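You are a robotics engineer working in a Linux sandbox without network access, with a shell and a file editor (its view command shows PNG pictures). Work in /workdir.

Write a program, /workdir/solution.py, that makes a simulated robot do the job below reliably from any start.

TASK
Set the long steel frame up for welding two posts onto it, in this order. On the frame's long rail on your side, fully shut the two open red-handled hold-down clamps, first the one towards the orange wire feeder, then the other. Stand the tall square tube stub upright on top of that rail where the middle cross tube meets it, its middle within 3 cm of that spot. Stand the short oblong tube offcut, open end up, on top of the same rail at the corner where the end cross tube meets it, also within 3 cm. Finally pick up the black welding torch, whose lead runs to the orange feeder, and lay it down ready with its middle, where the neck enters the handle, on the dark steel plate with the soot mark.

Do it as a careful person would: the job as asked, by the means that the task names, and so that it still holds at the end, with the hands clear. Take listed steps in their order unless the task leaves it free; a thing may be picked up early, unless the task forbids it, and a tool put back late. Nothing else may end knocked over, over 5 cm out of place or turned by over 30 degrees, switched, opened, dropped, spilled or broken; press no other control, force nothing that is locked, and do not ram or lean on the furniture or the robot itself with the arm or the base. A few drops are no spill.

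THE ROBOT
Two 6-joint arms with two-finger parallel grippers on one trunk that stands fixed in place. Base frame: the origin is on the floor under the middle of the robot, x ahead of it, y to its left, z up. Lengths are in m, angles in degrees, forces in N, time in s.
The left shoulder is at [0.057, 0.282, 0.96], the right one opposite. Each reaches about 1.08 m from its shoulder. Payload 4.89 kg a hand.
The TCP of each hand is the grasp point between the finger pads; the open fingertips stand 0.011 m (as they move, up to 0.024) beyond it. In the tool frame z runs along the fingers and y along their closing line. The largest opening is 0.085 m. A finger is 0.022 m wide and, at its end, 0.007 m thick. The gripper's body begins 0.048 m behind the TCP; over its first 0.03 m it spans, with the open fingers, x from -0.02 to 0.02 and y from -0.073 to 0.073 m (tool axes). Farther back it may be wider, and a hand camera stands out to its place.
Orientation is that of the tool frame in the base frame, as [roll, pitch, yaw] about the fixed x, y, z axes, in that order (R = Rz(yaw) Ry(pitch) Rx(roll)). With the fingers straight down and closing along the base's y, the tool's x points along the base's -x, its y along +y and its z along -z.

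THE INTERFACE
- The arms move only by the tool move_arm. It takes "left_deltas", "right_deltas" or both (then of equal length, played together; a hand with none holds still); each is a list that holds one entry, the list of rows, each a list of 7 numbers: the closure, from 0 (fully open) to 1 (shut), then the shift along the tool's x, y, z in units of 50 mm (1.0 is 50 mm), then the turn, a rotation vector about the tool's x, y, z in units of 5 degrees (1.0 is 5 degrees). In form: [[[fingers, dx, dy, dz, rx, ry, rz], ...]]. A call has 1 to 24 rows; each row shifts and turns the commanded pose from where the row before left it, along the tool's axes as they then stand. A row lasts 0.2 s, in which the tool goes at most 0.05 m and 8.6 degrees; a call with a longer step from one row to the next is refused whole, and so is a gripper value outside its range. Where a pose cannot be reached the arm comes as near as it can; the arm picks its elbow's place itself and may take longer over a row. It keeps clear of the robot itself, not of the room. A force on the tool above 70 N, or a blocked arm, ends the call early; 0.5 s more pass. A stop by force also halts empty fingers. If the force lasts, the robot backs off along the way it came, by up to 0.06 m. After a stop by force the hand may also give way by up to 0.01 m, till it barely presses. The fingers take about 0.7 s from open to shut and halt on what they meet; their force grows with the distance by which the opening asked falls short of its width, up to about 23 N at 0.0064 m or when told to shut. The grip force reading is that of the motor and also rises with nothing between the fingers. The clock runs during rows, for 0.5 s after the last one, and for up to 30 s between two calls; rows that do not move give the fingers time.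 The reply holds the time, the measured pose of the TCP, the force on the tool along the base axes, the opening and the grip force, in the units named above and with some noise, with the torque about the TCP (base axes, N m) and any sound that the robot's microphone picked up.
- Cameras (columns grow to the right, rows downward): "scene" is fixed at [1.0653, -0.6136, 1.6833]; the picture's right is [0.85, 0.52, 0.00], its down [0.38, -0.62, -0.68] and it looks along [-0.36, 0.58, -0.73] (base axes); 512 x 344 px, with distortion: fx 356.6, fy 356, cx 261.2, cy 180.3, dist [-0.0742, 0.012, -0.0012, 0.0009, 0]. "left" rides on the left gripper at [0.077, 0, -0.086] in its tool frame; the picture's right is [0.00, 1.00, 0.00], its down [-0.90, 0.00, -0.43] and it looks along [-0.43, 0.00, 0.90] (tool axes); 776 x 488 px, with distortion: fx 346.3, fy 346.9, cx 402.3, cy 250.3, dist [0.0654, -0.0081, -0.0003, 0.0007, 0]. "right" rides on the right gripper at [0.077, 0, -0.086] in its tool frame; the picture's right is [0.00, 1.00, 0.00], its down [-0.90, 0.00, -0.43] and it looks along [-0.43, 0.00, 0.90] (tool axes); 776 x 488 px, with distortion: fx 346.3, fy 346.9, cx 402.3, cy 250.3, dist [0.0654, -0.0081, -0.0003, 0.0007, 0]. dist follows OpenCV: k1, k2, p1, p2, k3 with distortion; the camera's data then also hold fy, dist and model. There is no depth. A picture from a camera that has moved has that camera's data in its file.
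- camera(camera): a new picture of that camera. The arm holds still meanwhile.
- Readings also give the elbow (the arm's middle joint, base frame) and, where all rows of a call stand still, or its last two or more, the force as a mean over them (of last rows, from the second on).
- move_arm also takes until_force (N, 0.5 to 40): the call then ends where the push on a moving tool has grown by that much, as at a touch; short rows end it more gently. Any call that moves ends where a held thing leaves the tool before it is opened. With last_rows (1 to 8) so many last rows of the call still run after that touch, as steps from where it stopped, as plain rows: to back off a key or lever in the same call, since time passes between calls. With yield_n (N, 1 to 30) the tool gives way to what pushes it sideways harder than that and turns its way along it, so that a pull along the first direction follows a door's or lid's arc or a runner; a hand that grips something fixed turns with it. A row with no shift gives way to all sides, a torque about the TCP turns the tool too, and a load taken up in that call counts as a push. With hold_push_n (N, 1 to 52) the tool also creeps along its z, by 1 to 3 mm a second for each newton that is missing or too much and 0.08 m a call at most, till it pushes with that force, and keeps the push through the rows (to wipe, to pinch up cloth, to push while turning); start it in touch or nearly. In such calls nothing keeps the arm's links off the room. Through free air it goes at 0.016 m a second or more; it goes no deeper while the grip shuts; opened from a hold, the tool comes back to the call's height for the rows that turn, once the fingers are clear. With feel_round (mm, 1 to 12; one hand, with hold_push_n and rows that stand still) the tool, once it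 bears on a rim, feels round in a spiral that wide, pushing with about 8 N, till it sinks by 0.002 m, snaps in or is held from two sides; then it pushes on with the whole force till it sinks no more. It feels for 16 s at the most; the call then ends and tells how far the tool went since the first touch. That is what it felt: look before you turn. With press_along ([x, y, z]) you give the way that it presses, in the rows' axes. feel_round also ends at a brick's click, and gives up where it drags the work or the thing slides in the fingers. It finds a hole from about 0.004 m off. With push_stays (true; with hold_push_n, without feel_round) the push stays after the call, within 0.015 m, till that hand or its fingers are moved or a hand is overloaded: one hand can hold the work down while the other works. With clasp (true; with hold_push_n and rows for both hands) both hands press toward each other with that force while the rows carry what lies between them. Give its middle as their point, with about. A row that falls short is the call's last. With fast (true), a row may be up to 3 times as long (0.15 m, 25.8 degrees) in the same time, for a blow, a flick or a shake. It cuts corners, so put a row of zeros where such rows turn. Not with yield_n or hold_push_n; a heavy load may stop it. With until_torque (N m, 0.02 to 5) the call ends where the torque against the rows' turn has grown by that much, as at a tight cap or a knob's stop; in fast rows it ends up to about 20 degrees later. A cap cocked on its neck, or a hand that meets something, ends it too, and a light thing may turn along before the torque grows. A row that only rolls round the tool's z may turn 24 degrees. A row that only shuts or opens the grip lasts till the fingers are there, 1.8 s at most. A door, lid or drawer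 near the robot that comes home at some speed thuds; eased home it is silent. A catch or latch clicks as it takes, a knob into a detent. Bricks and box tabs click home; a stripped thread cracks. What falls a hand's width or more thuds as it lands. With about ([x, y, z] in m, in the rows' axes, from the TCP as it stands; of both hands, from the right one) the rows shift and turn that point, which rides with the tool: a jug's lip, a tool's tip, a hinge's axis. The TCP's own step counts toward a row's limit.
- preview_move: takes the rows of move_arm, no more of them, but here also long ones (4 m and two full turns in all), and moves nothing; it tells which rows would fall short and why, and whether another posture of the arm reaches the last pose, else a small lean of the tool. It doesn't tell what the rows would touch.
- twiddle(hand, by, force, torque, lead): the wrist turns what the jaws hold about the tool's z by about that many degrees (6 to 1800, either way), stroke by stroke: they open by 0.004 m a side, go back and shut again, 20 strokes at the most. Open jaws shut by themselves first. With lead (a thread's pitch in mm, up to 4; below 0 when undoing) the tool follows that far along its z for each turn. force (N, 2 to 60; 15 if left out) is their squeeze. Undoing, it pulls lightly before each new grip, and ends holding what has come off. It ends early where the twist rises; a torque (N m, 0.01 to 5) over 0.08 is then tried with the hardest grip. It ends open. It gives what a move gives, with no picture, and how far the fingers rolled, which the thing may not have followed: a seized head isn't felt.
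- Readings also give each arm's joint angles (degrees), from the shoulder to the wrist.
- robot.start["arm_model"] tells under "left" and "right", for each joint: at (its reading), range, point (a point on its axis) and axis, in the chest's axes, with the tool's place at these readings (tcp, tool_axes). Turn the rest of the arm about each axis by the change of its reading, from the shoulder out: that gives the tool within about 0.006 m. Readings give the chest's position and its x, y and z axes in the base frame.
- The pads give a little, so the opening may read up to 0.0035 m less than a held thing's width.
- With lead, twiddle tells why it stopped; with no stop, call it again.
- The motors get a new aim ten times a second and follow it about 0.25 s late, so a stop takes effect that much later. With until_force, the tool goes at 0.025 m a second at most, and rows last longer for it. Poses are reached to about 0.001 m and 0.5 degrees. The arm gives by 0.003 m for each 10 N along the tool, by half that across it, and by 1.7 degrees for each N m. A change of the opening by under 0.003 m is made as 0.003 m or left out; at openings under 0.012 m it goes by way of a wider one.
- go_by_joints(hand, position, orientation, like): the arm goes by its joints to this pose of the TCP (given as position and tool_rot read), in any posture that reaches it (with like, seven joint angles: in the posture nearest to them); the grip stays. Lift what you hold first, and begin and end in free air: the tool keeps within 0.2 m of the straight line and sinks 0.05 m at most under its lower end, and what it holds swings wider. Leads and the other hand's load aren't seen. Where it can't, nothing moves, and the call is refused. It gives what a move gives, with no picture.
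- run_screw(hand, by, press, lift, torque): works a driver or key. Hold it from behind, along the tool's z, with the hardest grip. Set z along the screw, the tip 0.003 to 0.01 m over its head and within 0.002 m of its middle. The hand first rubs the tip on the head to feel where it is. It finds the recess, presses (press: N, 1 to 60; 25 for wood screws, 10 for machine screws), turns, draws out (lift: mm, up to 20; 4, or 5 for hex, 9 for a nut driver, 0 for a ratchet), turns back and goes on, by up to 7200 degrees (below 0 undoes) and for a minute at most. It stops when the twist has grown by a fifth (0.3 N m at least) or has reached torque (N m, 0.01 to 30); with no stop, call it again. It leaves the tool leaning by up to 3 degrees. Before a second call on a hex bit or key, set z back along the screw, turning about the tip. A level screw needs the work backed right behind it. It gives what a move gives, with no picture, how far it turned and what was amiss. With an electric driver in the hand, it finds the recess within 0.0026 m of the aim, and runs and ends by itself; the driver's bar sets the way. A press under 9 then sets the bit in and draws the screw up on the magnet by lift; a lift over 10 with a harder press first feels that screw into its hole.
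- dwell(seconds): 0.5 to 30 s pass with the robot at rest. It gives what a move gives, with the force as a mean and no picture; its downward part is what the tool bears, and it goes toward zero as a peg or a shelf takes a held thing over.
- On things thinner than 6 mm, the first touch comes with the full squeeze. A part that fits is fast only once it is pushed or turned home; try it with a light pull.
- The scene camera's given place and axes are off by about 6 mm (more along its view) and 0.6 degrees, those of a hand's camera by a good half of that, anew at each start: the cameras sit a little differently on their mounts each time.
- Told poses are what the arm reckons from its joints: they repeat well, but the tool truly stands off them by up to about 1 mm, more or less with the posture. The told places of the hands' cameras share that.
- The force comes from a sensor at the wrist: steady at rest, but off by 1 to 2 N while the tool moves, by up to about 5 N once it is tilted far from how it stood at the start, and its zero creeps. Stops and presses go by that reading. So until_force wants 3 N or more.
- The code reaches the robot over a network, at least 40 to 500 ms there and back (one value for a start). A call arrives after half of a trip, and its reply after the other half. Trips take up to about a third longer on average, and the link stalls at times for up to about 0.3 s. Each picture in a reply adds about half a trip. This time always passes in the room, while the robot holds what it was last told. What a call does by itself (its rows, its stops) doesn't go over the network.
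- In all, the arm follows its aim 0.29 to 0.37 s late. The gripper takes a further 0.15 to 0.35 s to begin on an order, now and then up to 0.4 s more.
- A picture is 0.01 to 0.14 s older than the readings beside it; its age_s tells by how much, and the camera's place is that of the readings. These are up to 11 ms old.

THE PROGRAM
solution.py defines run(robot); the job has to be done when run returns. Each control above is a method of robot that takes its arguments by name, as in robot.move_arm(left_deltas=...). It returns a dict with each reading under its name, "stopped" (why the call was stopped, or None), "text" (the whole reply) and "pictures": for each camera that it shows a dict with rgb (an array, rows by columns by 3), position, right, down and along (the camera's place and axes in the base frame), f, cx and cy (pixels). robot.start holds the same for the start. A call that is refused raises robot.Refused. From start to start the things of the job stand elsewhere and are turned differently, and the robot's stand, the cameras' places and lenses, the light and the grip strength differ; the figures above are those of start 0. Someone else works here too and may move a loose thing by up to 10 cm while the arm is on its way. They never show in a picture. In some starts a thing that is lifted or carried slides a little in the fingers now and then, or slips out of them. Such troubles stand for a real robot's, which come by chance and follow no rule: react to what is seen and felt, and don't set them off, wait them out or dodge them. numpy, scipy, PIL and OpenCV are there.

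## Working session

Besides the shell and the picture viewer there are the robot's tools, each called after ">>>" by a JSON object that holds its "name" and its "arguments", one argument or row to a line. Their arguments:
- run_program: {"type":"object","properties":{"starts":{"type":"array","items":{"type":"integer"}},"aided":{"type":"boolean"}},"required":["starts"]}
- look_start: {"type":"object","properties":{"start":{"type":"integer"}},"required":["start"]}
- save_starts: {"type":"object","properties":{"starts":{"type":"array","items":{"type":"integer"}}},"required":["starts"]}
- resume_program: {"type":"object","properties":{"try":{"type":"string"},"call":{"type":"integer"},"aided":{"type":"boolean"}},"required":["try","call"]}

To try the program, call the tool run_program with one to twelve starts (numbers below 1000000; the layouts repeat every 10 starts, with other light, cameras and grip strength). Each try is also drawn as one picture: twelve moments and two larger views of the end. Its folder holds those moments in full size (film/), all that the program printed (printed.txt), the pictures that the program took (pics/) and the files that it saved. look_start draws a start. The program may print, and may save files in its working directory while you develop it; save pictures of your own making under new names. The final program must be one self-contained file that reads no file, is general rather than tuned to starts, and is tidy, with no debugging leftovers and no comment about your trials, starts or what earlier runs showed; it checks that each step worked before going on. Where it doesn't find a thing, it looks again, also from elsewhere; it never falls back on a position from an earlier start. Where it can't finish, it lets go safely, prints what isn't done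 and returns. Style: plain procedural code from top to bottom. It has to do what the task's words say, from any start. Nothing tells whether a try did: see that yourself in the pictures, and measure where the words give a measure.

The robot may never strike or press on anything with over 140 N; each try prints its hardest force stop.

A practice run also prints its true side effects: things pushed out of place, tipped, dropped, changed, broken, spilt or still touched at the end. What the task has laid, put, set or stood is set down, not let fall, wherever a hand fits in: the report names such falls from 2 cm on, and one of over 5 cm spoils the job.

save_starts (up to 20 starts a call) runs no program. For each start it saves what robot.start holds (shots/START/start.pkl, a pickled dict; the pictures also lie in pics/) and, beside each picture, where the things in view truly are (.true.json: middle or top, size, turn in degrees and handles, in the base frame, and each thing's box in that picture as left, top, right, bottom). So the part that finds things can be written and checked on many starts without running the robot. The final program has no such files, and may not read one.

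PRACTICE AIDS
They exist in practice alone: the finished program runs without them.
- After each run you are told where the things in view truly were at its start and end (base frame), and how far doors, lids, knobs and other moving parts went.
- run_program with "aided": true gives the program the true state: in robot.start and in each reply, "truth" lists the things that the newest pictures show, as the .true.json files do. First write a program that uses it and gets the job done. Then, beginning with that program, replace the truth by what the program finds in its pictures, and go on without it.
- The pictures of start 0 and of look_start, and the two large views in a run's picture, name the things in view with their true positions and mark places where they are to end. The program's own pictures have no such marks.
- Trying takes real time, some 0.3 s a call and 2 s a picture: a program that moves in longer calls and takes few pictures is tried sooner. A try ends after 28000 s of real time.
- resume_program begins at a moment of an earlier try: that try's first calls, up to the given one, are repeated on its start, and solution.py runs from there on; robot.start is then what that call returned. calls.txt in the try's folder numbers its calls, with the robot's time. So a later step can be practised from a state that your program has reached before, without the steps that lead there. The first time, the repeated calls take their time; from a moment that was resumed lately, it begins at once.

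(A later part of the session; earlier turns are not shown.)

View /workdir/runs/016_start108/film.png

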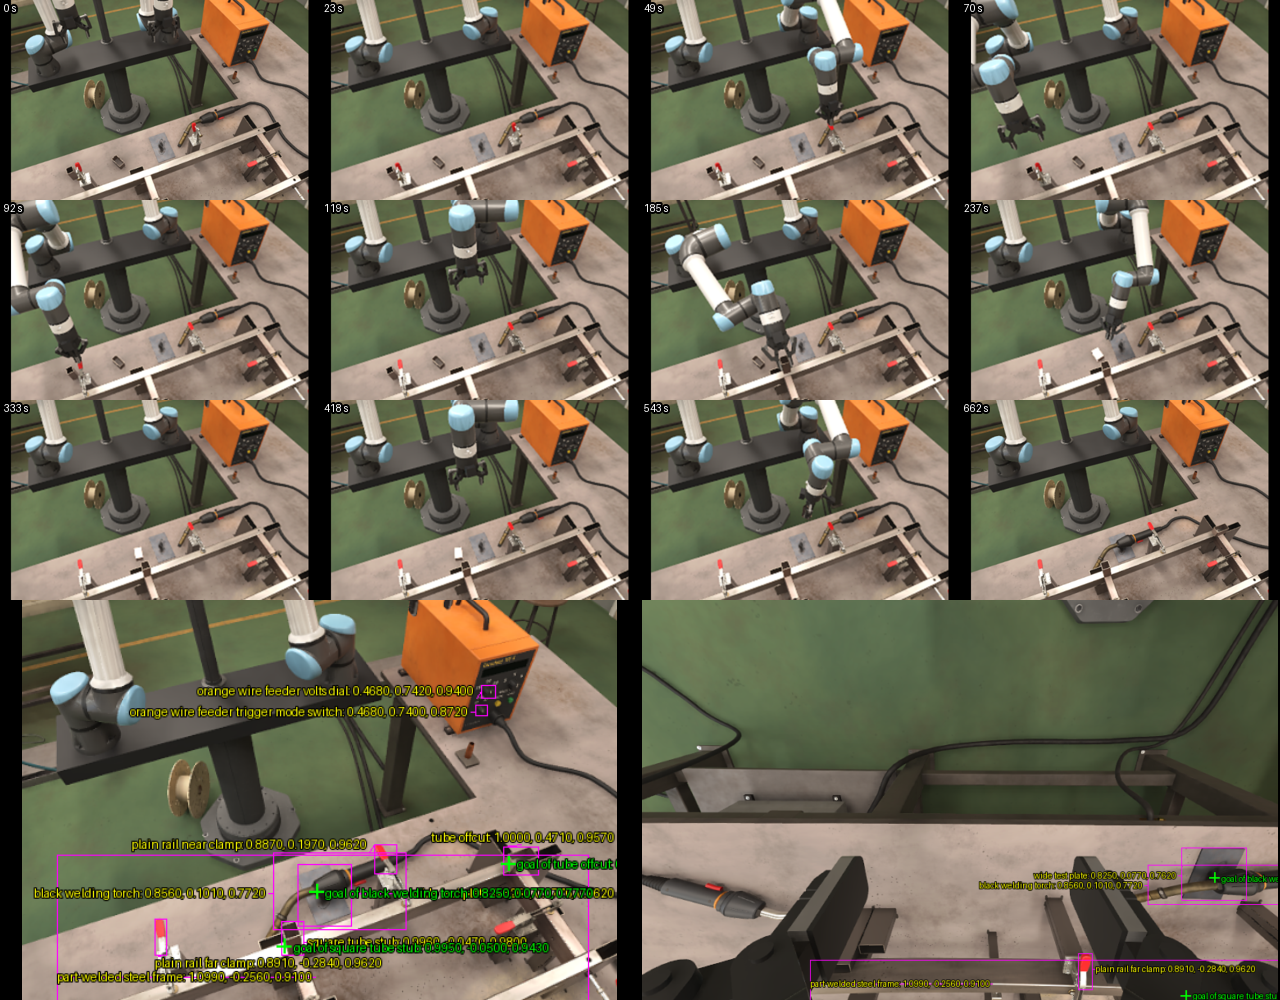

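```bash
cd /workdir; sed -n 420,860p solution.py
```

```text
    pose, score, _ = max(found, key=lambda result: result[1], default=(None, 0, 0))
    return pose if score > 0.4 else None


def relief(view, jig):
    """Per pixel, the height at which the hand or the jig is met before the bench."""
    if 'relief' not in view:
        height, width = view['rgb'].shape[:2]
        sight = rays(view, grid(np.arange(2, height, 4), np.arange(2, width, 4))[:, ::-1])
        drop = jig[2] + BENCH - view['eye'][2]
        ends = view['eye'] + sight * drop / np.minimum(sight[:, 2:], -1e-3)
        screens = np.vstack([attached(jig, jig_boxes()), view['hand']])
        met = view['eye'][2] + drop * first_hit(screens, view['eye'], ends)
        met = cv2.dilate(met.reshape(len(range(2, height, 4)), -1).astype(np.float32), np.ones((3, 3)))
        view['relief'] = cv2.resize(met, (width, height), interpolation=cv2.INTER_NEAREST)
    return view['relief']


def level_rectangles(views, jig, area, height, sides, count):
    """The likeliest poses of a level rectangle at this height and within (x0, x1, y0, y1) of the jig's frame."""
    step = 0.0015
    xs, ys = np.arange(area[0], area[1], step), np.arange(area[2], area[3], step)
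    places = to_world(jig, grid(xs, ys, [height])).reshape(len(xs), len(ys), 3)
    field, cover = np.zeros((len(xs), len(ys), 2), np.float32), np.zeros((len(xs), len(ys), 1), np.float32)
    for view in views:
        pixels = project(view, places)
        usable = in_picture(view, pixels) & (sample(relief(view, jig), pixels) < jig[2] + height)
        usable = cv2.erode(usable.astype(np.uint8), np.ones((5, 5)))[..., None]
        field += usable * edge_field(sample(view['rgb'], pixels))
        cover += usable
    field = cv2.GaussianBlur(field / np.maximum(cover, 1), (0, 0), 1.2)[::2, ::2]
    half = int(np.hypot(*sides) / 4 / step) + 2
    outline = lines(rectangle(-sides[0] / 2, sides[0] / 2, -sides[1] / 2, sides[1] / 2, 0), 0.001)
    headings, scores = np.arange(0, 90 if sides[0] == sides[1] else 180, 6), []
    for heading in headings:
        points, along = outline[:, :3] @ turn(2, heading).T, outline[:, 3:6] @ turn(2, heading).T
        kernel = np.zeros((2, 2 * half + 1, 2 * half + 1), np.float32)
        rows, columns = (np.round(points[:, :2] / 2 / step).astype(int) + half).T
        np.add.at(kernel[0], (rows, columns), along[:, 0] ** 2 - along[:, 1] ** 2)
        np.add.at(kernel[1], (rows, columns), -2 * along[:, 0] * along[:, 1])
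        scores.append(sum(cv2.filter2D(field[..., k], -1, kernel[k], borderType=cv2.BORDER_CONSTANT) for k in (0, 1)))
    best, choice = np.max(scores, 0) / len(outline), np.argmax(scores, 0)
    peaks = np.argwhere((best == cv2.dilate(best, np.ones((7, 7)))) & (best > 0.15))
    peaks = sorted(peaks, key=lambda peak: -best[tuple(peak)])[:count]
    return [np.r_[places[2 * i, 2 * j], jig[3] + headings[choice[i, j]], 0] for i, j in peaks]


def find_tubes(views, jig, level, area, others):
    """The tubes that stand or lie at this level of the jig's frame, each as a box whose z is the tube's axis."""
    found = []
    for name, (a, b, length) in TUBES.items():
        for size, tilt in {((a, b, length), 0), ((a, b, length), 90), ((b, a, length), 90)}:
            sides, height = ((length, size[1]), size[0]) if tilt else (size[:2], length)
            tops = level_rectangles(views, jig, area, level + height, sides, 20)
            guesses = [top + [0, 0, -height / 2, 0, tilt] for top in tops]
            for guess in [guess for guess in guesses if distance(others, guess[:3]) > 0.002][:5]:
                pose, score, amount = fit(views, tube_model(size), guess, (0.002, 0.002, 0.001, 4, 0), others)
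                if score > 0.45 and amount > 60 and abs(pose[2] - guess[2]) < 0.009:
                    pose[2] = np.clip(pose[2], guess[2], guess[2] + PLATE[2])
                    found.append((score, name, np.r_[pose, np.array(size) / 2]))
    tubes = {}
    for _, name, tube in sorted(found, key=lambda result: -result[0]):
        if name not in tubes and all(distance(other[None], tube[:3]) > 0.008 for other in tubes.values()):
            tubes[name] = tube
    return tubes


def find_plate(views, jig, others, last_seen):
    tops = level_rectangles(views, jig, (BENCH_EDGE - 0.06, 0, *STRIP), BENCH + PLATE[2], PLATE[:2], 6)
    guesses = [shifted(top, z=-PLATE[2] / 2) for top in tops] + ([] if last_seen is None else [last_seen[:5]])
    best, plate = 0.4, None
    for guess in guesses:
        pose, score, amount = fit(views, plate_model(), guess, (0.002, 0.002, 0, 2, 0), others)
        if score > best and amount > 120 and bluish(views, pose, others):
            best, plate = score, np.r_[pose, np.array(PLATE) / 2]
    return plate


def bluish(views, plate, others):
    """Whether a plate in this pose would be of blued steel, compared with the bench round it."""
    face = grid(np.linspace(-1, 1, 24), np.linspace(-1, 1, 16), [0]) * PLATE / 2
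    rim = face[np.abs(face / PLATE).max(1) > 0.49]
    tints = []
    for points in (to_world(plate, 0.9 * face), to_world(plate, 1.35 * rim)):
        colours = []
        for view in views:
            pixels = project(view, points)
            seen = in_picture(view, pixels) & (first_hit(np.vstack([view['hand'], others]), view['eye'], points) >= 1)
            colours.append(sample(view['rgb'], pixels[None])[0][seen] + 10.0)
        red, _, blue = np.vstack(colours).T
        tints.append(np.median(blue / red) if len(red) else np.nan)
    return tints[0] > 1.1 * tints[1]


def find_torch(views, jig, others):
    """Of the torches with an orange ring on the handle, the one nearest to the feeder's end of the bench."""
    model, level, rings, found = wire_model(torch_edges), jig[2] + BENCH, [], []
    for view in views:
        for sight in colour_spots(view, 'orange'):
            ring = view['eye'] + sight * (level + 0.04 - view['eye'][2]) / min(sight[2], -1e-3)
            x, y, _ = to_local(jig, ring)
            if BENCH_EDGE < x < 0 and STRIP[0] < y < STRIP[1] + 0.1:
                rings.append(ring)
    support = [sum(np.linalg.norm(ring - other) < 0.015 for other in rings) for ring in rings]
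    for ring in [rings[k] for k in np.argsort(support)[::-1]]:
        if any(distance(attached(torch, torch_boxes()), ring) < 0.03 for torch in found):
            continue
        headings = np.arange(-180, 180, 5)
        origins = np.r_[ring[:2], level] - TORCH_RING * turn(2, headings)[:, :, 0]
        nearby = grid(spread(0.006, 0.003), spread(0.006, 0.003), [0], [0], [0])
        closest = sorted(views, key=lambda view: np.linalg.norm(view['eye'] - ring))[:2]
        guesses = np.c_[origins, headings, np.zeros(len(headings))]
        scores = [agreement(seen_edges(closest, model, guess, NOTHING), guess + nearby, 3).max() for guess in guesses]
        pose, score, amount = fit(views, model, guesses[np.argmax(scores)], (0.003, 0.003, 0.002, 1.5, 0), others)
        if score > 0.4 and amount > 100:
            found.append(pose)
    return max(found, key=lambda pose: to_local(jig, pose[:3])[1], default=None)


# ---------------------------------------------------------------- reach and room

def arm_posture(cell, hand, poses):
    """For each pose of the hand: how much reach is to spare, the arm's bearing, and points along the arm."""
    side, base = SIDES[hand], cell['bases'][hand]
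    axes = axes_of(poses)
    wrist = poses[:, :3] + 0.242 * axes[..., 2]
    out = wrist - base
    bearing = np.arctan2(out[:, 1], out[:, 0]) + side * np.arcsin(0.134 / np.hypot(out[:, 0], out[:, 1]).clip(0.14))
    ahead, across, up = np.moveaxis(turn(2, np.degrees(bearing)), 2, 0)
    link = unit(np.cross(across, axes[..., 2]))
    knuckle = wrist - 0.1 * link
    forearm = knuckle + side * 0.127 * across
    far, high = ((forearm - base) * ahead).sum(1), forearm[:, 2] - base[2]
    span = np.hypot(far, high)
    raised = np.arctan2(high, far) + np.arccos(((0.425 ** 2 - 0.392 ** 2 + span ** 2) / (0.85 * span)).clip(-1, 1))
    elbow = base + 0.425 * (np.cos(raised)[:, None] * ahead + np.sin(raised)[:, None] * up)
    twisted = (link * axes[..., 0]).sum(1) < np.cos(np.radians(165))
    in_line = np.abs((across * axes[..., 2]).sum(1)) > 0.95
    spare = np.where(twisted | in_line | (span < 0.25), -1, 0.808 - span)
    joints = [wrist, knuckle, (knuckle + forearm) / 2] + [forearm + k * (elbow - forearm) for k in np.linspace(0, 1, 6)]
    return spare, np.degrees(bearing), np.stack(joints, 1)


def unwound(cell, hand, pose):
    """The same pose, its heading within half a turn of the arm's bearing."""
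    bearing = arm_posture(cell, hand, np.array([pose], float))[1][0]
    return np.r_[pose[:3], bearing + wrap(pose[3] - bearing), pose[4]]


def obstacles(cell, without=()):
    """Boxes round the jig and the loose things, as last seen."""
    boxes = [NOTHING if cell['jig'] is None else attached(cell['jig'], jig_boxes())]
    for name, thing in cell['things'].items():
        if name not in without:
            boxes.append(attached(thing, torch_boxes()) if name == 'torch' else thing[None])
    return np.vstack(boxes)


def parked_pose(hand):
    return np.array([0.45, 0.5 * SIDES[hand], 1.25, 0, 0])


def clearance(cell, hand, poses, points, boxes):
    """Per pose, the room between the boxes and the arm with these points of its hand; -1 where out of reach."""
    poses = np.atleast_2d(poses)
    spare, _, joints = arm_posture(cell, hand, poses)
    other = parked_pose(other_hand(hand))
    boxes = np.vstack([boxes, [*other[:2], other[2] + 0.17, 0, 0, 0.11, 0.1, 0.2]])
    room = np.full(len(poses), -1.0)
    for k in np.flatnonzero(spare > 0):
        near = boxes[distances(boxes, poses[k:k + 1, :3])[:, 0] < np.linalg.norm(points, axis=1).max() + 0.03]
        room[k] = min(distance(boxes, joints[k]).min() - 0.065, distance(near, to_world(poses[k], points)).min())
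    return room


def other_hand(hand):
    return 'right' if hand == 'left' else 'left'


def between(start, end, step, angle):
    """The poses that lead in even steps from one to the other, without the first."""
    count = int(np.ceil(max(np.linalg.norm(end[:3] - start[:3]) / step, np.hypot(*(end[3:] - start[3:])) / angle, 1)))
    return start + (end - start) * np.arange(1, count + 1)[:, None] / count


def corners_by(start, end, height, lane):
    """A way that rises to a height, follows a lane (x0, x1) along the bench, and comes to its end from above."""
    corners = [start]
    for pose, in_lane, z in ((start, False, max(height, start[2])), (start, True, max(height, start[2])),
                             (end, True, height), (end, True, max(height, end[2])), (end, False, max(height, end[2]))):
        corner = np.r_[np.clip(pose[0], *lane) if in_lane else pose[0], pose[1], z, pose[3:]]
        if not any(np.allclose(corner, other, atol=0.004) for other in (corners[-1], end)):
            corners.append(corner)
    return corners + [end]


def route(cell, hand, start, end, points, boxes, loaded):
    """The corners of a free way, and the share of the wanted room that it lacks. Loads stay low over the bench."""
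    ends = clearance(cell, hand, [start, end], points, boxes)
    heights, lanes = min(start[2], end[2]) + np.r_[np.arange(0, 0.1, 0.015), np.arange(0.12, 0.4, 0.04)], [(0, 2)]
    if not loaded:
        heights = sorted(heights, key=lambda height: abs(height - min(max(start[2], end[2]), heights[0] + 0.2)))
    if cell['jig'] is not None:
        lanes += [((cell['jig'][0] - back) * loaded, cell['jig'][0] - back) for back in (0.16, 0.19, 0.22, 0.235)]
    best = ([], np.inf)
    for height, lane in ((height, lane) for height in heights for lane in lanes):
        corners = corners_by(start, end, height, lane)
        path = np.vstack([start] + [between(a, b, 0.02, 8) for a, b in zip(corners, corners[1:])])
        if arm_posture(cell, hand, path[1:])[0].min() <= 0:
            continue
        gone = np.r_[0, np.linalg.norm(np.diff(path[:, :3], axis=0), axis=1).cumsum()]
        needed = np.minimum(ends[0] + 0.1 * gone, max(ends[1], 0.003) + 0.1 * (gone[-1] - gone)).clip(None, 0.025)
        lack = ((needed - 0.003 - clearance(cell, hand, path, points, boxes)) / needed.clip(0.005)).max()
        if lack < best[1]:
            best = (corners[1:], lack)
        if lack <= 0:
            break
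    return best


# ---------------------------------------------------------------- moving and looking

def hand_axes(reading, hand):
    roll, pitch, yaw = reading[hand + '_tool_rot']
    return turn(2, yaw) @ turn(1, pitch) @ turn(0, roll) @ FLIP


def hand_pose(cell, hand):
    axes = hand_axes(cell['reading'], hand)
    angles = np.degrees([np.arctan2(-axes[0, 1], axes[1, 1]), np.arctan2(axes[2, 0], axes[2, 2])])
    return unwound(cell, hand, np.r_[cell['reading'][hand + '_position'], angles])


def width_of(cell, hand):
    return cell['reading'][hand + '_width']


def empty(cell, hand):
    """Whether the fingers, told to shut, have met nothing."""
    return width_of(cell, hand) < 0.008


def backed(pose, length):
    """The pose drawn back along the fingers."""
    return attached(pose, [0, 0, length, 0, 0])


def glide(cell, hand, corners, step=0.04, **guards):
    """Moves the hand straight from corner to corner. Tells whether it did so without being stopped."""
    pose, axes = hand_pose(cell, hand), hand_axes(cell['reading'], hand) @ FLIP
    closure, rows = cell['closure'][hand], []
    for corner in corners:
        for after in between(pose, np.asarray(corner, float), step, 7):
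            turned = axes_of(after) @ FLIP
            swing = np.degrees(cv2.Rodrigues(axes.T @ turned)[0].ravel())
            rows.append([closure, *((after[:3] - pose[:3]) @ axes / 0.05).tolist(), *(swing / 5).tolist()])
            pose, axes = after, turned
        rows.append([closure, 0, 0, 0, 0, 0, 0])
    for first in range(0, len(rows), 24):
        cell['reading'] = cell['robot'].move_arm(**{hand + '_deltas': [rows[first:first + 24]]}, **guards)
        if cell['reading']['stopped']:
            if 'left the tool' in cell['reading']['stopped']:
                cell['reading'] = cell['robot'].dwell(seconds=1)        # till the empty fingers have shut
            return False
    return True


def set_opening(cell, hand, opening):
    """Opens or shuts the fingers, and tells the width that they came to."""
    closure = float(np.clip(1 - opening / FULL_OPENING, 0, 1))
    if closure != cell['closure'][hand]:
        cell['closure'][hand] = closure
        cell['reading'] = cell['robot'].move_arm(**{hand + '_deltas': [[[closure, 0, 0, 0, 0, 0, 0]]]})
    return width_of(cell, hand)


def free_way(cell, hand, start, end, width, load=NOTHING, without=(), tolerance=0.45):
    """The corners of a way for the hand and what it holds, or None if there is too little room."""
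    points = surface(np.vstack([hand_boxes(width), load]))
    start, end = unwound(cell, hand, start), unwound(cell, hand, end)
    corners, lack = route(cell, hand, start, end, points, obstacles(cell, without), len(load) > 0)
    return corners if lack <= tolerance else None


def travel(cell, hand, end, load=NOTHING, without=(), tolerance=0.45):
    """Takes the hand, and what it holds, by a free way to a pose. Tells whether it got there."""
    corners = free_way(cell, hand, hand_pose(cell, hand), end, width_of(cell, hand), load, without, tolerance)
    if corners is None or not glide(cell, hand, corners, 0.015 if len(load) else 0.045):
        return False
    return np.linalg.norm(hand_pose(cell, hand)[:3] - end[:3]) < 0.015


def park(cell, hand):
    if np.linalg.norm(hand_pose(cell, hand)[:3] - parked_pose(hand)[:3]) > 0.02:
        travel(cell, hand, parked_pose(hand), tolerance=0.85)
    set_opening(cell, hand, FULL_OPENING)


def view_of(cell, hand, picture):
    pose = hand_pose(cell, hand)
    return {'eye': picture['position'] + axes_of(pose) @ cell['offsets'][hand],
            'axes': np.array([picture['right'], picture['down'], picture['along']], float),
            'focal': np.array([picture['f'], picture.get('fy', picture['f'])]),
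            'centre': np.array([picture['cx'], picture['cy']]),
            'dist': np.array(picture.get('dist', np.zeros(5)), float),
            'rgb': np.ascontiguousarray(picture['rgb']), 'edges': {}, 'pose': pose,
            'hand': attached(pose, hand_boxes(width_of(cell, hand))[:FINGER_PARTS])}


def look(cell, hand):
    return view_of(cell, hand, cell['robot'].camera(camera=hand)['pictures'][hand])


def in_hand_frame(cell, hand, view):
    """The same view, with the camera's place told in the hand's frame."""
    eye, axes = cell['mounts'][hand]
    return {**view, 'eye': eye + cell['offsets'][hand], 'axes': axes,
            'hand': hand_boxes(width_of(cell, hand))[:FINGER_PARTS]}


def look_from(cell, hand, poses):
    """Pictures from these poses, each drawn back as far as the arm's reach asks."""
    park(cell, other_hand(hand))
    views = []
    for pose in poses:
        choices = np.array([shifted(pose, x=-back) for back in np.arange(0, 0.2, 0.02)])
        choices = choices[arm_posture(cell, hand, choices)[0] > 0.015]
        if len(choices) and travel(cell, hand, choices[0]):
            set_opening(cell, hand, FULL_OPENING)
            views.append(look(cell, hand))
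    return views


# ---------------------------------------------------------------- taking stock

def read_start(robot):
    """All that the program knows of the work cell, at first only what the robot tells of itself."""
    start = robot.start
    cell = {'robot': robot, 'reading': start, 'jig': None, 'things': {}, 'lost': {}, 'set_down': set(),
            'bases': {}, 'mounts': {}, 'offsets': {}, 'closure': {}}
    for hand in SIDES:
        axes, picture = hand_axes(start, hand), start['pictures'][hand]
        first_joint = np.array(start['arm_model'][hand]['point'][0])
        cell['bases'][hand] = start['chest position'] + first_joint @ np.array(start['chest axes'])
        cell['mounts'][hand] = (np.subtract(picture['position'], start[hand + '_position']) @ axes,
                                np.array([picture['right'], picture['down'], picture['along']]) @ axes)
        cell['offsets'][hand], cell['closure'][hand] = np.zeros(3), 0.0
    return cell


def true_up_camera(cell, hand, views):
    """Finds how the camera really sits on the hand from where it sees the open fingers."""
    own = [{**in_hand_frame(cell, hand, view), 'hand': NOTHING} for view in views]
    shifts = grid(spread(0.012, 0.0015), spread(0.012, 0.0015), spread(0.016, 0.002), [0], [0])
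    pose, score, _ = search(own, finger_model(), np.zeros(5), shifts, (0.001, 0.001, 0.001, 0, 0))
    if score > 0.4:
        cell['offsets'][hand] = cell['offsets'][hand] - pose[:3]
        for view in views:
            view['eye'] = view['eye'] - axes_of(view['pose']) @ pose[:3]


def locate_jig(cell):
    """Looks ahead with both hands, from further places if need be, till the jig is found."""
    views = []
    for x, tilt, spots in ((0.72, 15, (0.08, 0.32)), (0.6, 20, (0.2, 0.45)), (0.8, 25, (0.15, 0.4))):
        for hand, side in SIDES.items():
            taken = look_from(cell, hand, [(x, side * y - 0.04, 1.2, 0, tilt) for y in spots])
            if taken:
                true_up_camera(cell, hand, taken)
            views += taken
        cell['jig'] = find_jig(views)
        if cell['jig'] is not None:
            return True
    return False


def survey(cell, wanted):
    """Looks along the bench and notes where the loose things are; again from elsewhere if a wanted one is missing."""
    jig, known, views = cell['jig'], {**cell['lost'], **cell['things']}, []
    fixed = attached(jig, jig_boxes()[1:])
    for x, z, tilt, reach, count in ((-0.2, 0.22, 5, 0.52, 6), (-0.24, 0.16, 12, 0.63, 7)):
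        poses = attached(jig, [(x, y, z, 0, tilt) for y in np.linspace(-reach, reach, count)])
        for hand in sorted(SIDES, key=lambda hand: -cell['reading'][hand + '_position'][0]):
            own = [pose for pose in poses if (pose[1] > 0) == (hand == 'left')]
            own.sort(key=lambda pose: abs(pose[1]))
            views += look_from(cell, hand, own)
        things = {'torch': find_torch(views, jig, fixed)}
        others = fixed if things['torch'] is None else np.vstack([fixed, attached(things['torch'], torch_boxes())])
        things['plate'] = find_plate(views, jig, others, known.get('plate'))
        for name in set(TUBES) & set(cell['things']):
            if on_goal(cell, name):
                things[name] = refit_tube(views, cell['things'][name], others)
        for level, area in ((BENCH, (BENCH_EDGE - 0.01, 0.05, *STRIP)), (0, (-0.07, 0.07, *STRIP))):
            if any(things.get(name) is None for name in TUBES):
                for name, tube in find_tubes(views, jig, level, area, others).items():
                    if things.get(name) is None:
                        things[name] = top_end_first(tube, known.get(name, tube))
        found = {name: thing for name, thing in things.items() if thing is not None}
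        cell['things'].update(found)
        if set(wanted) <= set(found):
            break
    cell['things'], cell['lost'] = found, known
    return set(wanted) <= set(found)


def top_end_first(tube, before):
    """The tube with its z towards its top end: where it lies, the end that it leant or has toppled towards."""
    towards = 0.2 * axes_of(before)[:, 2] + tube[:3] - before[:3]
    if tube[4] and axes_of(tube)[:2, 2] @ towards[:2] < 0:
        return np.r_[tube[:4], -tube[4], tube[5:]]
    return tube


def refit_tube(views, tube, others):
    """The tube as these pictures show it, if it is still about where it was; else None."""
    shifts = grid(spread(0.012, 0.0015), spread(0.012, 0.0015), spread(0.004, 0.002), spread(9, 3), [0])
    pose, score, amount = search(views, tube_model(2 * tube[5:]), tube[:5], shifts, (0.001, 0.001, 0, 2, 0), others)
    return np.r_[pose[:2], tube[2], pose[3:], tube[5:]] if score > 0.36 and amount > 20 else None


def on_goal(cell, name):
    """Whether the tube, as last seen, stands upright and well supported on its spot of the rail."""
    tube = cell['things'].get(name)
    if tube is None or abs(tube[4]) > 1:
        return False
    x, y, z = to_local(cell['jig'], tube[:3]) - GOALS[name]
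    return abs(x) < 0.011 and abs(y) < 0.018 and abs(z - tube[7]) < 0.012


# ---------------------------------------------------------------- clamps

def grip_seen_at(cell, hand, place):
    """The point nearest to this place on a line of sight to a red grip, or None if no grip is seen near it."""
    view = look(cell, hand)
    points = [view['eye'] + sight * (sight @ (place - view['eye'])) for sight in colour_spots(view, 'red')]
    return min([point for point in points if np.linalg.norm(point - place) < 0.018],
               key=lambda point: np.linalg.norm(point - place), default=None)


def swing_handle(cell, hand, pivot):
    """Takes the open handle between the fingers and swings it down as far as it goes lightly."""
```

```bash
cd /workdir; sed -n 860,1290p solution.py
```

```text
    """Takes the open handle between the fingers and swings it down as far as it goes lightly."""
    arc = [attached(pivot, (-0.055 * np.cos(angle), 0, 0.055 * np.sin(angle), 0, 20))
           for angle in np.radians([69, 57, 45, 35, 27])]
    arc = [backed(pose, 0.008) for pose in arc]
    if glide(cell, hand, [backed(arc[0], 0.05), arc[0]], 0.02) and set_opening(cell, hand, 0) > 0.01:
        glide(cell, hand, arc[1:], 0.02)
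    set_opening(cell, hand, 0.035)
    glide(cell, hand, [backed(hand_pose(cell, hand), 0.04)], 0.02)


def touch_down(cell, hand, lowest, force, step=0.003):
    """Lowers the hand till it presses with this force. Returns its height then, or None if it met nothing."""
    return None if glide(cell, hand, [lowest], step, until_force=force) else hand_pose(cell, hand)[2]


def press_handle(cell, hand, pivot):
    """Presses the lowered handle over its dead point with the fingertips. Tells whether it then lies fully down."""
    shut = attached(pivot, (-0.052, 0, 0.01, 0, 20))
    shut = attached(shut, (0.008, 0, 0.024, 0, 0))
    above, below = shifted(shut, z=0.03), shifted(shut, z=-0.012)
    glide(cell, hand, [above], 0.02)
    set_opening(cell, hand, 0)
    before = after = touch_down(cell, hand, below, 6)
    for harder in (False, True):
        if after is None or after < before - 0.003:
            break
        if harder:
            glide(cell, hand, [shifted(shut, z=-0.022)], 0.002)
        else:
            touch_down(cell, hand, shifted(shut, z=-0.035), 40, 0.0012)
        glide(cell, hand, [above], 0.01)
        after = touch_down(cell, hand, below, 6)
    glide(cell, hand, [shifted(above, z=0.01)], 0.02)
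    return after is not None and after < max(before - 0.003, shut[2] + 0.007)


def shut_clamp(cell, name):
    """Works the clamp's handle till it is both felt and seen to lie fully down."""
    pivot = attached(cell['jig'], (*PIVOTS[name], 0, 0))
    hand = 'left' if pivot[1] > 0 else 'right'
    watch = attached(pivot, (-0.06, 0, 0.15, 0, 20))
    park(cell, other_hand(hand))
    pressed = False
    for _ in range(4):
        if not travel(cell, hand, watch):
            continue
        set_opening(cell, hand, 0.045)
        for handle in (OPEN_HANDLE, SHUT_HANDLE):
            seen = grip_seen_at(cell, hand, to_world(pivot, handle))
            if seen is not None:
                break
        if pressed and seen is not None and handle == SHUT_HANDLE:
            return True
        if seen is not None:
            pivot = attached(pivot, (0, to_local(pivot, seen)[1], 0, 0, 0))
        if seen is None or handle == OPEN_HANDLE:
            swing_handle(cell, hand, pivot)
        pressed = press_handle(cell, hand, pivot)
        glide(cell, hand, [watch], 0.03)
    return False


# ---------------------------------------------------------------- tubes
# A held tube is a box in the hand's frame; the fingers close along its y.

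def ways(tube):
    """The boxes that describe this same tube, one for each side from which it can be taken."""
    x, y, z, heading, tilt, a, b, c = tube
    if abs(tilt) < 45:
        return [np.array([x, y, z, heading + 90 * k, 0, *((a, b), (b, a))[k % 2], c]) for k in range(4)]
    return [np.array([x, y, z, heading + 180 * k, tilt * (-1) ** k, a, b, c]) for k in range(2)]


def holding_pose(way, held):
    """Where the hand is when the tube that it holds is at this place."""
    angles = [way[3], way[4] - held[4]]
    return np.r_[way[:3] - axes_of([0, 0, 0, *angles]) @ held[:3], angles]


def foot_of(box):
    return box[..., 2] - height_of(box) / 2


def deepest_hold(way, tilt, raised, final_tilt):
    """The deepest hold with the tube clear of the knuckles and the fingertips off the ground, now and at the end."""
    for depth in np.arange(0.004, 0.023, 0.002):
        held = np.r_[0, 0, -depth, 0, way[4] - tilt, way[5:]]
        held[:3] = to_world(held, (0, 0, -raised))
        fingers = hand_boxes(2 * way[6])[:FINGER_PARTS]
        attitudes = (way, np.r_[way[:4], final_tilt, way[5:]])
        lowest = min(foot_of(attached(holding_pose(w, held), fingers)).min() - foot_of(w) for w in attitudes)
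        if lowest > 0.006 and held[2] + height_of(held) / 2 < 0.027:
            return held
    return None


def merit(cell, hand, name, way, held, opening):
    """How well the hand fits in to take or leave the tube in this way; None where it doesn't."""
    pose = holding_pose(way, held)
    line = np.array([backed(pose, length) for length in (0, 0.04, 0.09)] + [shifted(pose, z=0.02)])
    spare, bearing, _ = arm_posture(cell, hand, line)
    if spare.min() <= 0 or not -46 < pose[4] < 78:
        return None
    boxes, points = obstacles(cell, [name]), surface(hand_boxes(opening))
    ground = boxes[:, 2] + height_of(boxes) / 2 < foot_of(way) + 0.008
    room = clearance(cell, hand, line, points, boxes[~ground]).min()
    if room < 0.003 or distance(boxes[ground], to_world(pose, points)).min() < 0.002:
        return None
    return min(room, 0.02) + 0.2 * min(spare.min(), 0.04) - 0.00004 * abs(wrap(pose[3] - bearing[0]))


def best_place(cell, hand, name, held, targets, start, least=-np.inf):
    """Of the targets, each a tube's box and what it costs, the best way to set down that can be got to from a pose."""
    places = []
    for way, cost in ((way, cost) for target, cost in targets for way in ways(target)):
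        score = merit(cell, hand, name, way, held, 2 * held[6] + 0.025) if np.allclose(way[5:], held[5:]) else None
        if score is not None and score - cost > least:
            places.append((score - cost, way))
    for score, way in sorted(places, key=lambda place: -place[0])[:2]:
        if free_way(cell, hand, start, shifted(holding_pose(way, held), z=HOVER), 2 * held[6], held[None], [name]):
            return score, way
    return -np.inf, None


def lifted(cell, hand, name, pose, held):
    """The pose to which a tube is first lifted: straight up, or drawn back where something is in the way."""
    lifts = [shifted(backed(pose, back), z=up) for back, up in ((0, 0.06), (0.04, 0.03), (0.08, 0.005))]
    points = surface(np.vstack([hand_boxes(2 * held[6]), held]))
    return lifts[clearance(cell, hand, lifts, points, obstacles(cell, [name])[1:]).clip(None, 0.015).argmax()]


def plan_move(cell, name, tube, targets):
    """The best hand, way, hold and finger opening with which to bring the tube to one of the targets."""
    picks = []
    for way in ways(tube):
        final_tilt = way[4] if targets[0][0][4] else 0
        liked = 0 if final_tilt else {0: 36, -90: -20, 90: 52}[way[4]]
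        for tilt, raised in grid(np.arange(-44, 61, 8), [0, 0.015] if tube[7] > 0.03 else [0]):
            held = deepest_hold(way, tilt, raised, final_tilt) if -46 < tilt + final_tilt - way[4] < 78 else None
            if held is None:
                continue
            for hand in SIDES:
                for slack in (0.04, 0.02):
                    opening = min(2 * way[6] + slack, FULL_OPENING)
                    score = merit(cell, hand, name, way, held, opening)
                    if score is not None:
                        score += 0.3 * (opening - 2 * way[6]) - 0.0002 * abs(tilt - liked)
                        score -= 0.3 * abs(raised - (0.015 if way[4] == 0 and tube[7] > 0.03 else 0))
                        picks.append((score, hand, way, held, opening))
    best = (-np.inf, None)
    for score, hand, way, held, opening in sorted(picks, key=lambda pick: -pick[0]):
        if score + 0.028 > best[0]:
            pose = holding_pose(way, held)
            start = lifted(cell, hand, name, pose, held)
            total = score + best_place(cell, hand, name, held, targets, start, best[0] - score)[0]
            if total > best[0] and free_way(cell, hand, parked_pose(hand), backed(pose, 0.09), opening):
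                best = (total, (hand, way, held, opening, targets))
    return best[1]


def plan_tube(cell, name):
    """A move straight to the goal, or else to a free spot of the bench from which the goal can be reached."""
    jig, tube, size = cell['jig'], cell['things'][name], np.array(TUBES[name]) / 2
    goal = np.add(GOALS[name], (0, 0, size[2]))
    goals = [(attached(jig, (*goal, heading, 0, *size)), 0.012 * (heading % 90 != 0)) for heading in range(0, 180, 15)]
    plan = plan_move(cell, name, tube, goals)
    if plan is not None:
        return plan
    boxes = obstacles(cell, [name])[1:]
    spots = to_world(jig, grid([-0.2, -0.16], np.arange(-0.4, 0.41, 0.05), [BENCH + height_of(tube) / 2]))
    spots = sorted(spots[distance(boxes, spots) > 0.06], key=lambda spot: abs(spot[1]))
    for spot in spots[:4]:
        for heading in (0, 45, 135, 90):
            halfway = np.r_[spot, heading, tube[4:]]
            if plan_move(cell, name, halfway, goals) is not None:
                plan = plan_move(cell, name, tube, [(halfway, 0)])
                if plan is not None:
                    return plan
    return None


def holds(cell, hand, width):
    return abs(width_of(cell, hand) - width) < 0.0045


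def seen_in_hand(cell, hand, held):
    """How the tube really sits in the fingers. Where the picture leaves doubt, a small slide downward is likeliest."""
    if not holds(cell, hand, 2 * held[6]):
        return held
    view, down = {**in_hand_frame(cell, hand, look(cell, hand)), 'hand': NOTHING}, -axes_of(hand_pose(cell, hand))[2]
    shifts = grid(spread(0.032, 0.002), [0], spread(0.032, 0.002), [0], spread(27, 3))
    aside = shifts[:, :3] - (shifts[:, :3] @ down).clip(0)[:, None] * down
    costs = 4 * np.linalg.norm(shifts[:, :3], axis=1) + 6 * np.linalg.norm(aside, axis=1) + 0.014 * abs(shifts[:, 4])
    model = tube_model(2 * held[5:])
    pose, score, _ = search([view], model, held[:5], shifts, (0.001, 0.0005, 0.001, 0, 0), costs=costs)
    return np.r_[pose * [1, 0, 1, 0, 1], held[5:]] if score > 0.35 else held


def has_slid(held, before):
    return np.linalg.norm(held[:3] - before[:3]) > 0.009 or abs(held[4] - before[4]) > 9


def pick_tube(cell, name, hand, way, held, opening):
    """Comes up to the tube, looking on the way, grips and lifts it. Returns where it was, or None."""
    park(cell, other_hand(hand))
    set_opening(cell, hand, opening)
    if not travel(cell, hand, backed(holding_pose(way, held), 0.09)):
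        return None
    others = obstacles(cell, [name])[1:]
    for here, ahead in ((0.09, 0.045), (0.045, 0), (0, 0)):
        way = refit_tube([look(cell, hand)], way, others)
        if way is None:
            break
        pose = unwound(cell, hand, holding_pose(way, held))
        if here and not glide(cell, hand, [backed(pose, here), backed(pose, ahead)], 0.006, until_force=10):
            break
    else:
        set_opening(cell, hand, 0)
        if holds(cell, hand, 2 * way[6]):
            glide(cell, hand, [lifted(cell, hand, name, hand_pose(cell, hand), held)], 0.015)
            return way
    let_go(cell, hand, opening)
    return None


def let_go(cell, hand, opening):
    set_opening(cell, hand, opening)
    glide(cell, hand, [backed(hand_pose(cell, hand), 0.08)], 0.02)


def set_tube_down(cell, name, hand, held, targets):
    """Carries the tube to a target and lowers it till it bears. Tells whether it stands there, still held."""
    for _ in range(4):
        if not holds(cell, hand, 2 * held[6]):
            return False
        way = best_place(cell, hand, name, held, targets, hand_pose(cell, hand))[1]
        if way is None:
            return False
        arrived = travel(cell, hand, shifted(holding_pose(way, held), z=HOVER), held[None], [name])
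        before, held[:] = held.copy(), seen_in_hand(cell, hand, held)
        if not arrived or has_slid(held, before):
            continue
        pose = unwound(cell, hand, holding_pose(way, held))
        touched = not glide(cell, hand, [shifted(pose, z=0.025), shifted(pose, z=-0.012)], 0.003, until_force=4)
        if touched and holds(cell, hand, 2 * held[6]):
            held[:] = seen_in_hand(cell, hand, held)
            tube = attached(hand_pose(cell, hand), held)
            if np.linalg.norm(tube[:3] - way[:3]) < 0.012 and abs(tube[4] - way[4]) < 9:
                cell['things'][name] = np.r_[tube[:2], way[2:]]
                return True
        glide(cell, hand, [shifted(hand_pose(cell, hand), z=0.03)], 0.015)
    return False


def move_tube(cell, name, plan, fussy):
    """Carries a plan out. A fussy move sets a tube back that has slid at the lift, to take it afresh."""
    hand, way, planned, opening, targets = plan
    source = pick_tube(cell, name, hand, way, planned, opening)
    cell['lost'][name] = cell['things'].pop(name)
    cell['set_down'].discard(name)
    if source is None:
        return
    held = seen_in_hand(cell, hand, planned).copy()
    stands = not (fussy and has_slid(held, planned)) and set_tube_down(cell, name, hand, held, targets)
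    stands = stands or set_tube_down(cell, name, hand, held, [(source, 0)])
    if not stands and not empty(cell, hand):
        lower_anywhere(cell, name, hand, held, source)
    tube = attached(hand_pose(cell, hand), held)
    if empty(cell, hand):
        gone = tube[:2] - source[:2]
        tube[:2] -= unit(gone) * min(np.linalg.norm(gone), STOPPING_WAY)
    cell['lost'][name] = tube
    let_go(cell, hand, min(2 * held[6] + 0.025, FULL_OPENING))
    if stands:
        tube = refit_tube([look(cell, hand)], cell['things'].pop(name), obstacles(cell)[1:])
        cell['set_down'].add(name)
        if tube is not None:
            cell['things'][name] = tube


def lower_anywhere(cell, name, hand, held, source):
    """Brings a tube that can't be set down properly back over the bench, and down till something bears it."""
    travel(cell, hand, shifted(holding_pose(source, held), z=0.05), held[None], [name])
    glide(cell, hand, [shifted(hand_pose(cell, hand), z=-0.3)], 0.004, until_force=5)


def stand_tube(cell, name):
    """Moves the tube, and seeks it again if it is lost, till it is seen standing on its spot."""
    misses = 0
    for attempt in range(12):
        if name in cell['things'] or survey(cell, [name]):
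            if name in cell['set_down'] and on_goal(cell, name):
                return True
            plan = plan_tube(cell, name)
            if plan is not None:
                move_tube(cell, name, plan, attempt < 4)
                continue
            cell['lost'][name] = cell['things'].pop(name)
        misses += 1
        if misses == 3:
            break
    return name in cell['set_down'] and on_goal(cell, name)


# ---------------------------------------------------------------- torch

def depth_on_plate(plate, torch):
    """How far inside the plate's edge the torch's middle and the bulge of its head lie."""
    return (plate[5:7] - np.abs(to_local(plate, to_world(torch, [(0, 0, 0), (-0.06, 0, 0)]))[:, :2])).min()


def torch_load(grip):
    """The torch's boxes in the frame of the hand that holds it with this grip."""
    load = torch_boxes()
    load[:, :3] = to_local(grip, load[:, :3])
    load[:, 4] -= grip[4]
    return load


def plan_torch(cell):
    """The hand, its grip and the torch's pose on the plate that leave most room, with the least turn."""
    torch, plate = cell['things']['torch'], cell['things']['plate']
    boxes, body, options = obstacles(cell, ['torch', 'plate'])[1:], surface(torch_boxes()), []
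    for turned, x, y in grid(spread(56, 8), spread(0.02, 0.005), spread(0.02, 0.005)):
        heading = torch[3] + turned
        rest = turn(2, heading) @ np.add(TORCH_REST, (x, y, 0))
        target = np.r_[plate[:2] - rest[:2], cell['jig'][2] + BENCH + PLATE[2], heading, 0]
        depth = depth_on_plate(plate, target)
        overhang = BENCH_EDGE - to_local(cell['jig'], to_world(target, (-0.17, 0, 0)))[0]
        if depth > 0.008 and overhang < -0.015:
            room = distance(boxes, to_world(target, body[::4])).min()
            if room > 0.006:
                score = min(room, 0.022) + 0.5 * min(depth, 0.015) - 0.0003 * abs(turned) - 0.25 * np.hypot(x, y)
                options.append((score, target))
    points = surface(hand_boxes(FULL_OPENING))
    grips = [(*TORCH_GRIP, heading, tilt) for heading in (0, 180) for tilt in (10, 20)]
    for _, target in sorted(options, key=lambda option: -option[0]):
        for hand, grip in ((hand, grip) for hand in SIDES for grip in grips):
            start, end = attached(torch, grip), attached(target, grip)
            poses = [shifted(pose, z=z) for pose in (start, end) for z in (0, 0.05, 0.1)]
            if clearance(cell, hand, poses, points, boxes).min() > 0.005:
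                start, end = shifted(start, z=HOVER), shifted(end, z=HOVER)
                if free_way(cell, hand, start, end, 0.06, torch_load(grip), ['torch', 'plate']):
                    return hand, grip, target
    return None


def pick_torch(cell, hand, grip):
    """Comes down on the torch's head, clear of the trigger, looking on the way, and grips it."""
    torch, model = cell['things']['torch'], wire_model(torch_edges)
    park(cell, other_hand(hand))
    set_opening(cell, hand, FULL_OPENING)
    if not travel(cell, hand, shifted(attached(torch, grip), z=0.12)):
        return False
    shifts = grid(spread(0.012, 0.003), spread(0.012, 0.003), [0], spread(6, 2), [0])
    for here, ahead in ((0.12, 0.055), (0.055, 0), (0, 0)):
        torch, score, _ = search([look(cell, hand)], model, torch, shifts, (0.001, 0.001, 0, 1, 0))
        if score < 0.3:
            return False
        pose = unwound(cell, hand, attached(torch, grip))
        if here and not glide(cell, hand, [shifted(pose, z=here), shifted(pose, z=ahead)], 0.006, until_force=10):
            return False
    set_opening(cell, hand, 0)
    return 0.048 < width_of(cell, hand) < 0.066


def move_torch(cell, hand, grip, target):
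    """Carries the torch over the bench and lowers it till it bears. Tells whether it was set down."""
    set_down = False
    if pick_torch(cell, hand, grip):
        if glide(cell, hand, [shifted(hand_pose(cell, hand), z=0.04)], 0.01):
            travel(cell, hand, shifted(attached(target, grip), z=HOVER), torch_load(grip), ['torch', 'plate'])
        if not empty(cell, hand):
            floor = cell['jig'][2] + BENCH + TORCH_GRIP[2] - 0.008
            pose = hand_pose(cell, hand)
            glide(cell, hand, [shifted(pose, z=floor - pose[2])], 0.003, until_force=7)
            set_down = not empty(cell, hand)
    set_opening(cell, hand, FULL_OPENING)
    glide(cell, hand, [shifted(hand_pose(cell, hand), z=0.12)], 0.025)
    return set_down


def lay_torch(cell):
    """Moves the torch, and looks again, till it is seen lying on the plate."""
    set_down, misses = False, 0
    for _ in range(10):
        if survey(cell, ['torch', 'plate']):
            if set_down and depth_on_plate(cell['things']['plate'], cell['things']['torch']) > 0.005:
                return True
            plan = plan_torch(cell)
            if plan is not None:
                set_down = move_torch(cell, *plan)
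                continue
        misses += 1
        if misses == 3:
            break
    return False


# ---------------------------------------------------------------- the job

def do_job(cell):
    """Takes the steps in their order, and returns what is left undone."""
    steps = ['shut the near clamp', 'shut the far clamp', 'stand the stub', 'stand the offcut', 'lay the torch']
    if not locate_jig(cell):
        return steps
    for done, name in enumerate(PIVOTS):
        if not shut_clamp(cell, name):
            return steps[done:]
    survey(cell, [*TUBES, 'torch', 'plate'])
    for done, name in enumerate(TUBES, 2):
        if not stand_tube(cell, name):
            return steps[done:]
    if not lay_torch(cell):
        return steps[4:]
    return [step for step, name in zip(steps[2:], TUBES) if not stand_tube(cell, name)]


def run(robot):
    cell = read_start(robot)
    undone = do_job(cell)
    for hand in SIDES:
        park(cell, hand)
    print('Not done: ' + '; '.join(undone) if undone else 'All steps are done.')
```

```bash
cd /workdir; grep -n dwell solution.py; for d in runs/016_start*; do echo "== $d: $(grep -c camera $d/calls.txt) pictures; dwell: $(grep dwell $d/calls.txt | tr '\n' ';')"; done; for s in 100 102 103 104 105 106 108; do echo $s; awk '{printf "%s", ($4=="camera")?"C":(($4=="dwell")?"D":".")} END{print ""}' runs/016_start$s/calls.txt; done; ls runs/016_start108/pics | head -100 | tr '\n' ' '
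```

```text
682:                cell['reading'] = cell['robot'].dwell(seconds=1)        # till the empty fingers have shut
== runs/016_start100: 45 pictures; dwell: 
== runs/016_start101: 45 pictures; dwell: 
== runs/016_start102: 73 pictures; dwell: 82 203.5 s dwell;110 285.7 s dwell;161 429.6 s dwell;
== runs/016_start103: 62 pictures; dwell: 100 265.1 s dwell;
== runs/016_start104: 65 pictures; dwell: 80 190.3 s dwell;109 273.3 s dwell;
== runs/016_start105: 55 pictures; dwell: 82 230.3 s dwell;
== runs/016_start106: 52 pictures; dwell: 
== runs/016_start107: 45 pictures; dwell: 
== runs/016_start108: 82 pictures; dwell: 100 238.2 s dwell;127 316.0 s dwell;155 397.7 s dwell;
== runs/016_start109: 45 pictures; dwell: 
100
..C.C..C.C...C...............CC....C...............CC..C.C.C..C.C.C...C.C.C..C...C.C..C....C.C.C..C....C.C..C..C.C.C..C.C.C..C.C.C........C.C.C..C.C.C.
102
..C.C..C.C...C................CC....C................CC..C.C.C..C.C.C...C.C.C..C.D....C.C.C..C.C.C....C.C.C..D.....C.C.C..C.C.C....C.C.C..C...C.C..C.....C.C.C..D....C.C.C..C.C.C...C.C.C..C....C.C..C..C.C.C..C.C.C..C.C.C.......C.C.C..C.C.C.
103
..C.C..C.C...C...............CC....C................CC..C.C.C..C.C.C...C.C.C..C..C.C..C.....C.C.C..D....C.C.C..C.C.C....C.C...C.C.C..C.C.C....C.C.C..C....C.C..C..C.C.C..C.C.C..C.C.C........C.C.C..C.C.C.
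104
..C.C..C.C...C...............CC....C...............CC..C.C.C..C.C.C...C.C.C..C.D....C.C.C..C.C.C...C.C.C..C.D....C.C.C..C.C.C..C.C.C..C..C.C..C..C.C.C..C...C.C..C..C.C.C..C.C.C..C.C.C........C.C.C..C.C.C.
105
..C.C..C.C...C................CC....C...............CC..C.C.C..C.C.C...C.C.C..C..D....C.C.C..C.C.C....C.C.C..C...C.C..C....C.C.C..C....C.C..C..C.C.C..C.C.C..C.C.C........C.C.C..C.C.C.
106
..C.C..C.C...C................CC....C...............CC..C.C.C..C.C.C...C.C.C..C.C.C..C..C.C.C..C...C.C..C....C.C.C..C....C.C..C..C.C.C..C.C.C..C.C.C........C.C.C..C.C.C.
108
..C.C..C.C...C...............CC....C................CC..C.C.C..C.C.C...C.C.C..C..C.C..C...C.C.C..C.D....C.C.C..C.C.C.C.C.C..C.D....C.C.C..C.C.C..C.C.C..C.D....C.C.C..C.C.C..C.C.C..C.C.C..C.....C.C.C..C...C.C..C..C.C.C..C.C.C..C.C.C........C.C.C..C.C.C.
000_left.json 000_left.png 000_right.json 000_right.png 000_scene.json 000_scene.png 004_left.json 004_left.png 006_left.json 006_left.png 010_right.json 010_right.png 013_right.json 013_right.png 019_left.json 019_left.png 039_left.json 039_left.png 040_left.json 040_left.png 047_right.json 047_right.png 070_right.json 070_right.png 071_right.json 071_right.png 074_right.json 074_right.png 077_right.json 077_right.png 079_right.json 079_right.png 083_left.json 083_left.png 085_left.json 085_left.png 087_left.json 087_left.png 092_right.json 092_right.png 095_right.json 095_right.png 097_right.json 097_right.png 100_right.json 100_right.png 105_right.json 105_right.png 107_right.json 107_right.png 111_right.json 111_right.png 116_left.json 116_left.png 119_left.json 119_left.png 121_left.json 121_left.png 124_left.json 124_left.png 132_left.json 132_left.png 135_left.json 135_left.png 137_left.json 137_left.png 140_right.json 140_right.png 142_right.json 142_right.png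 144_right.json 144_right.png 147_right.json 147_right.png 149_right.json 149_right.png 151_right.json 151_right.png 154_right.json 154_right.png 162_right.json 162_right.png 164_right.json 164_right.png 166_right.json 166_right.png 170_left.json 170_left.png 172_left.json 172_left.png 174_left.json 174_left.png 178_right.json 178_right.png 180_right.json 180_right.png 182_right.json 182_right.png 185_right.json 185_right.png 
```

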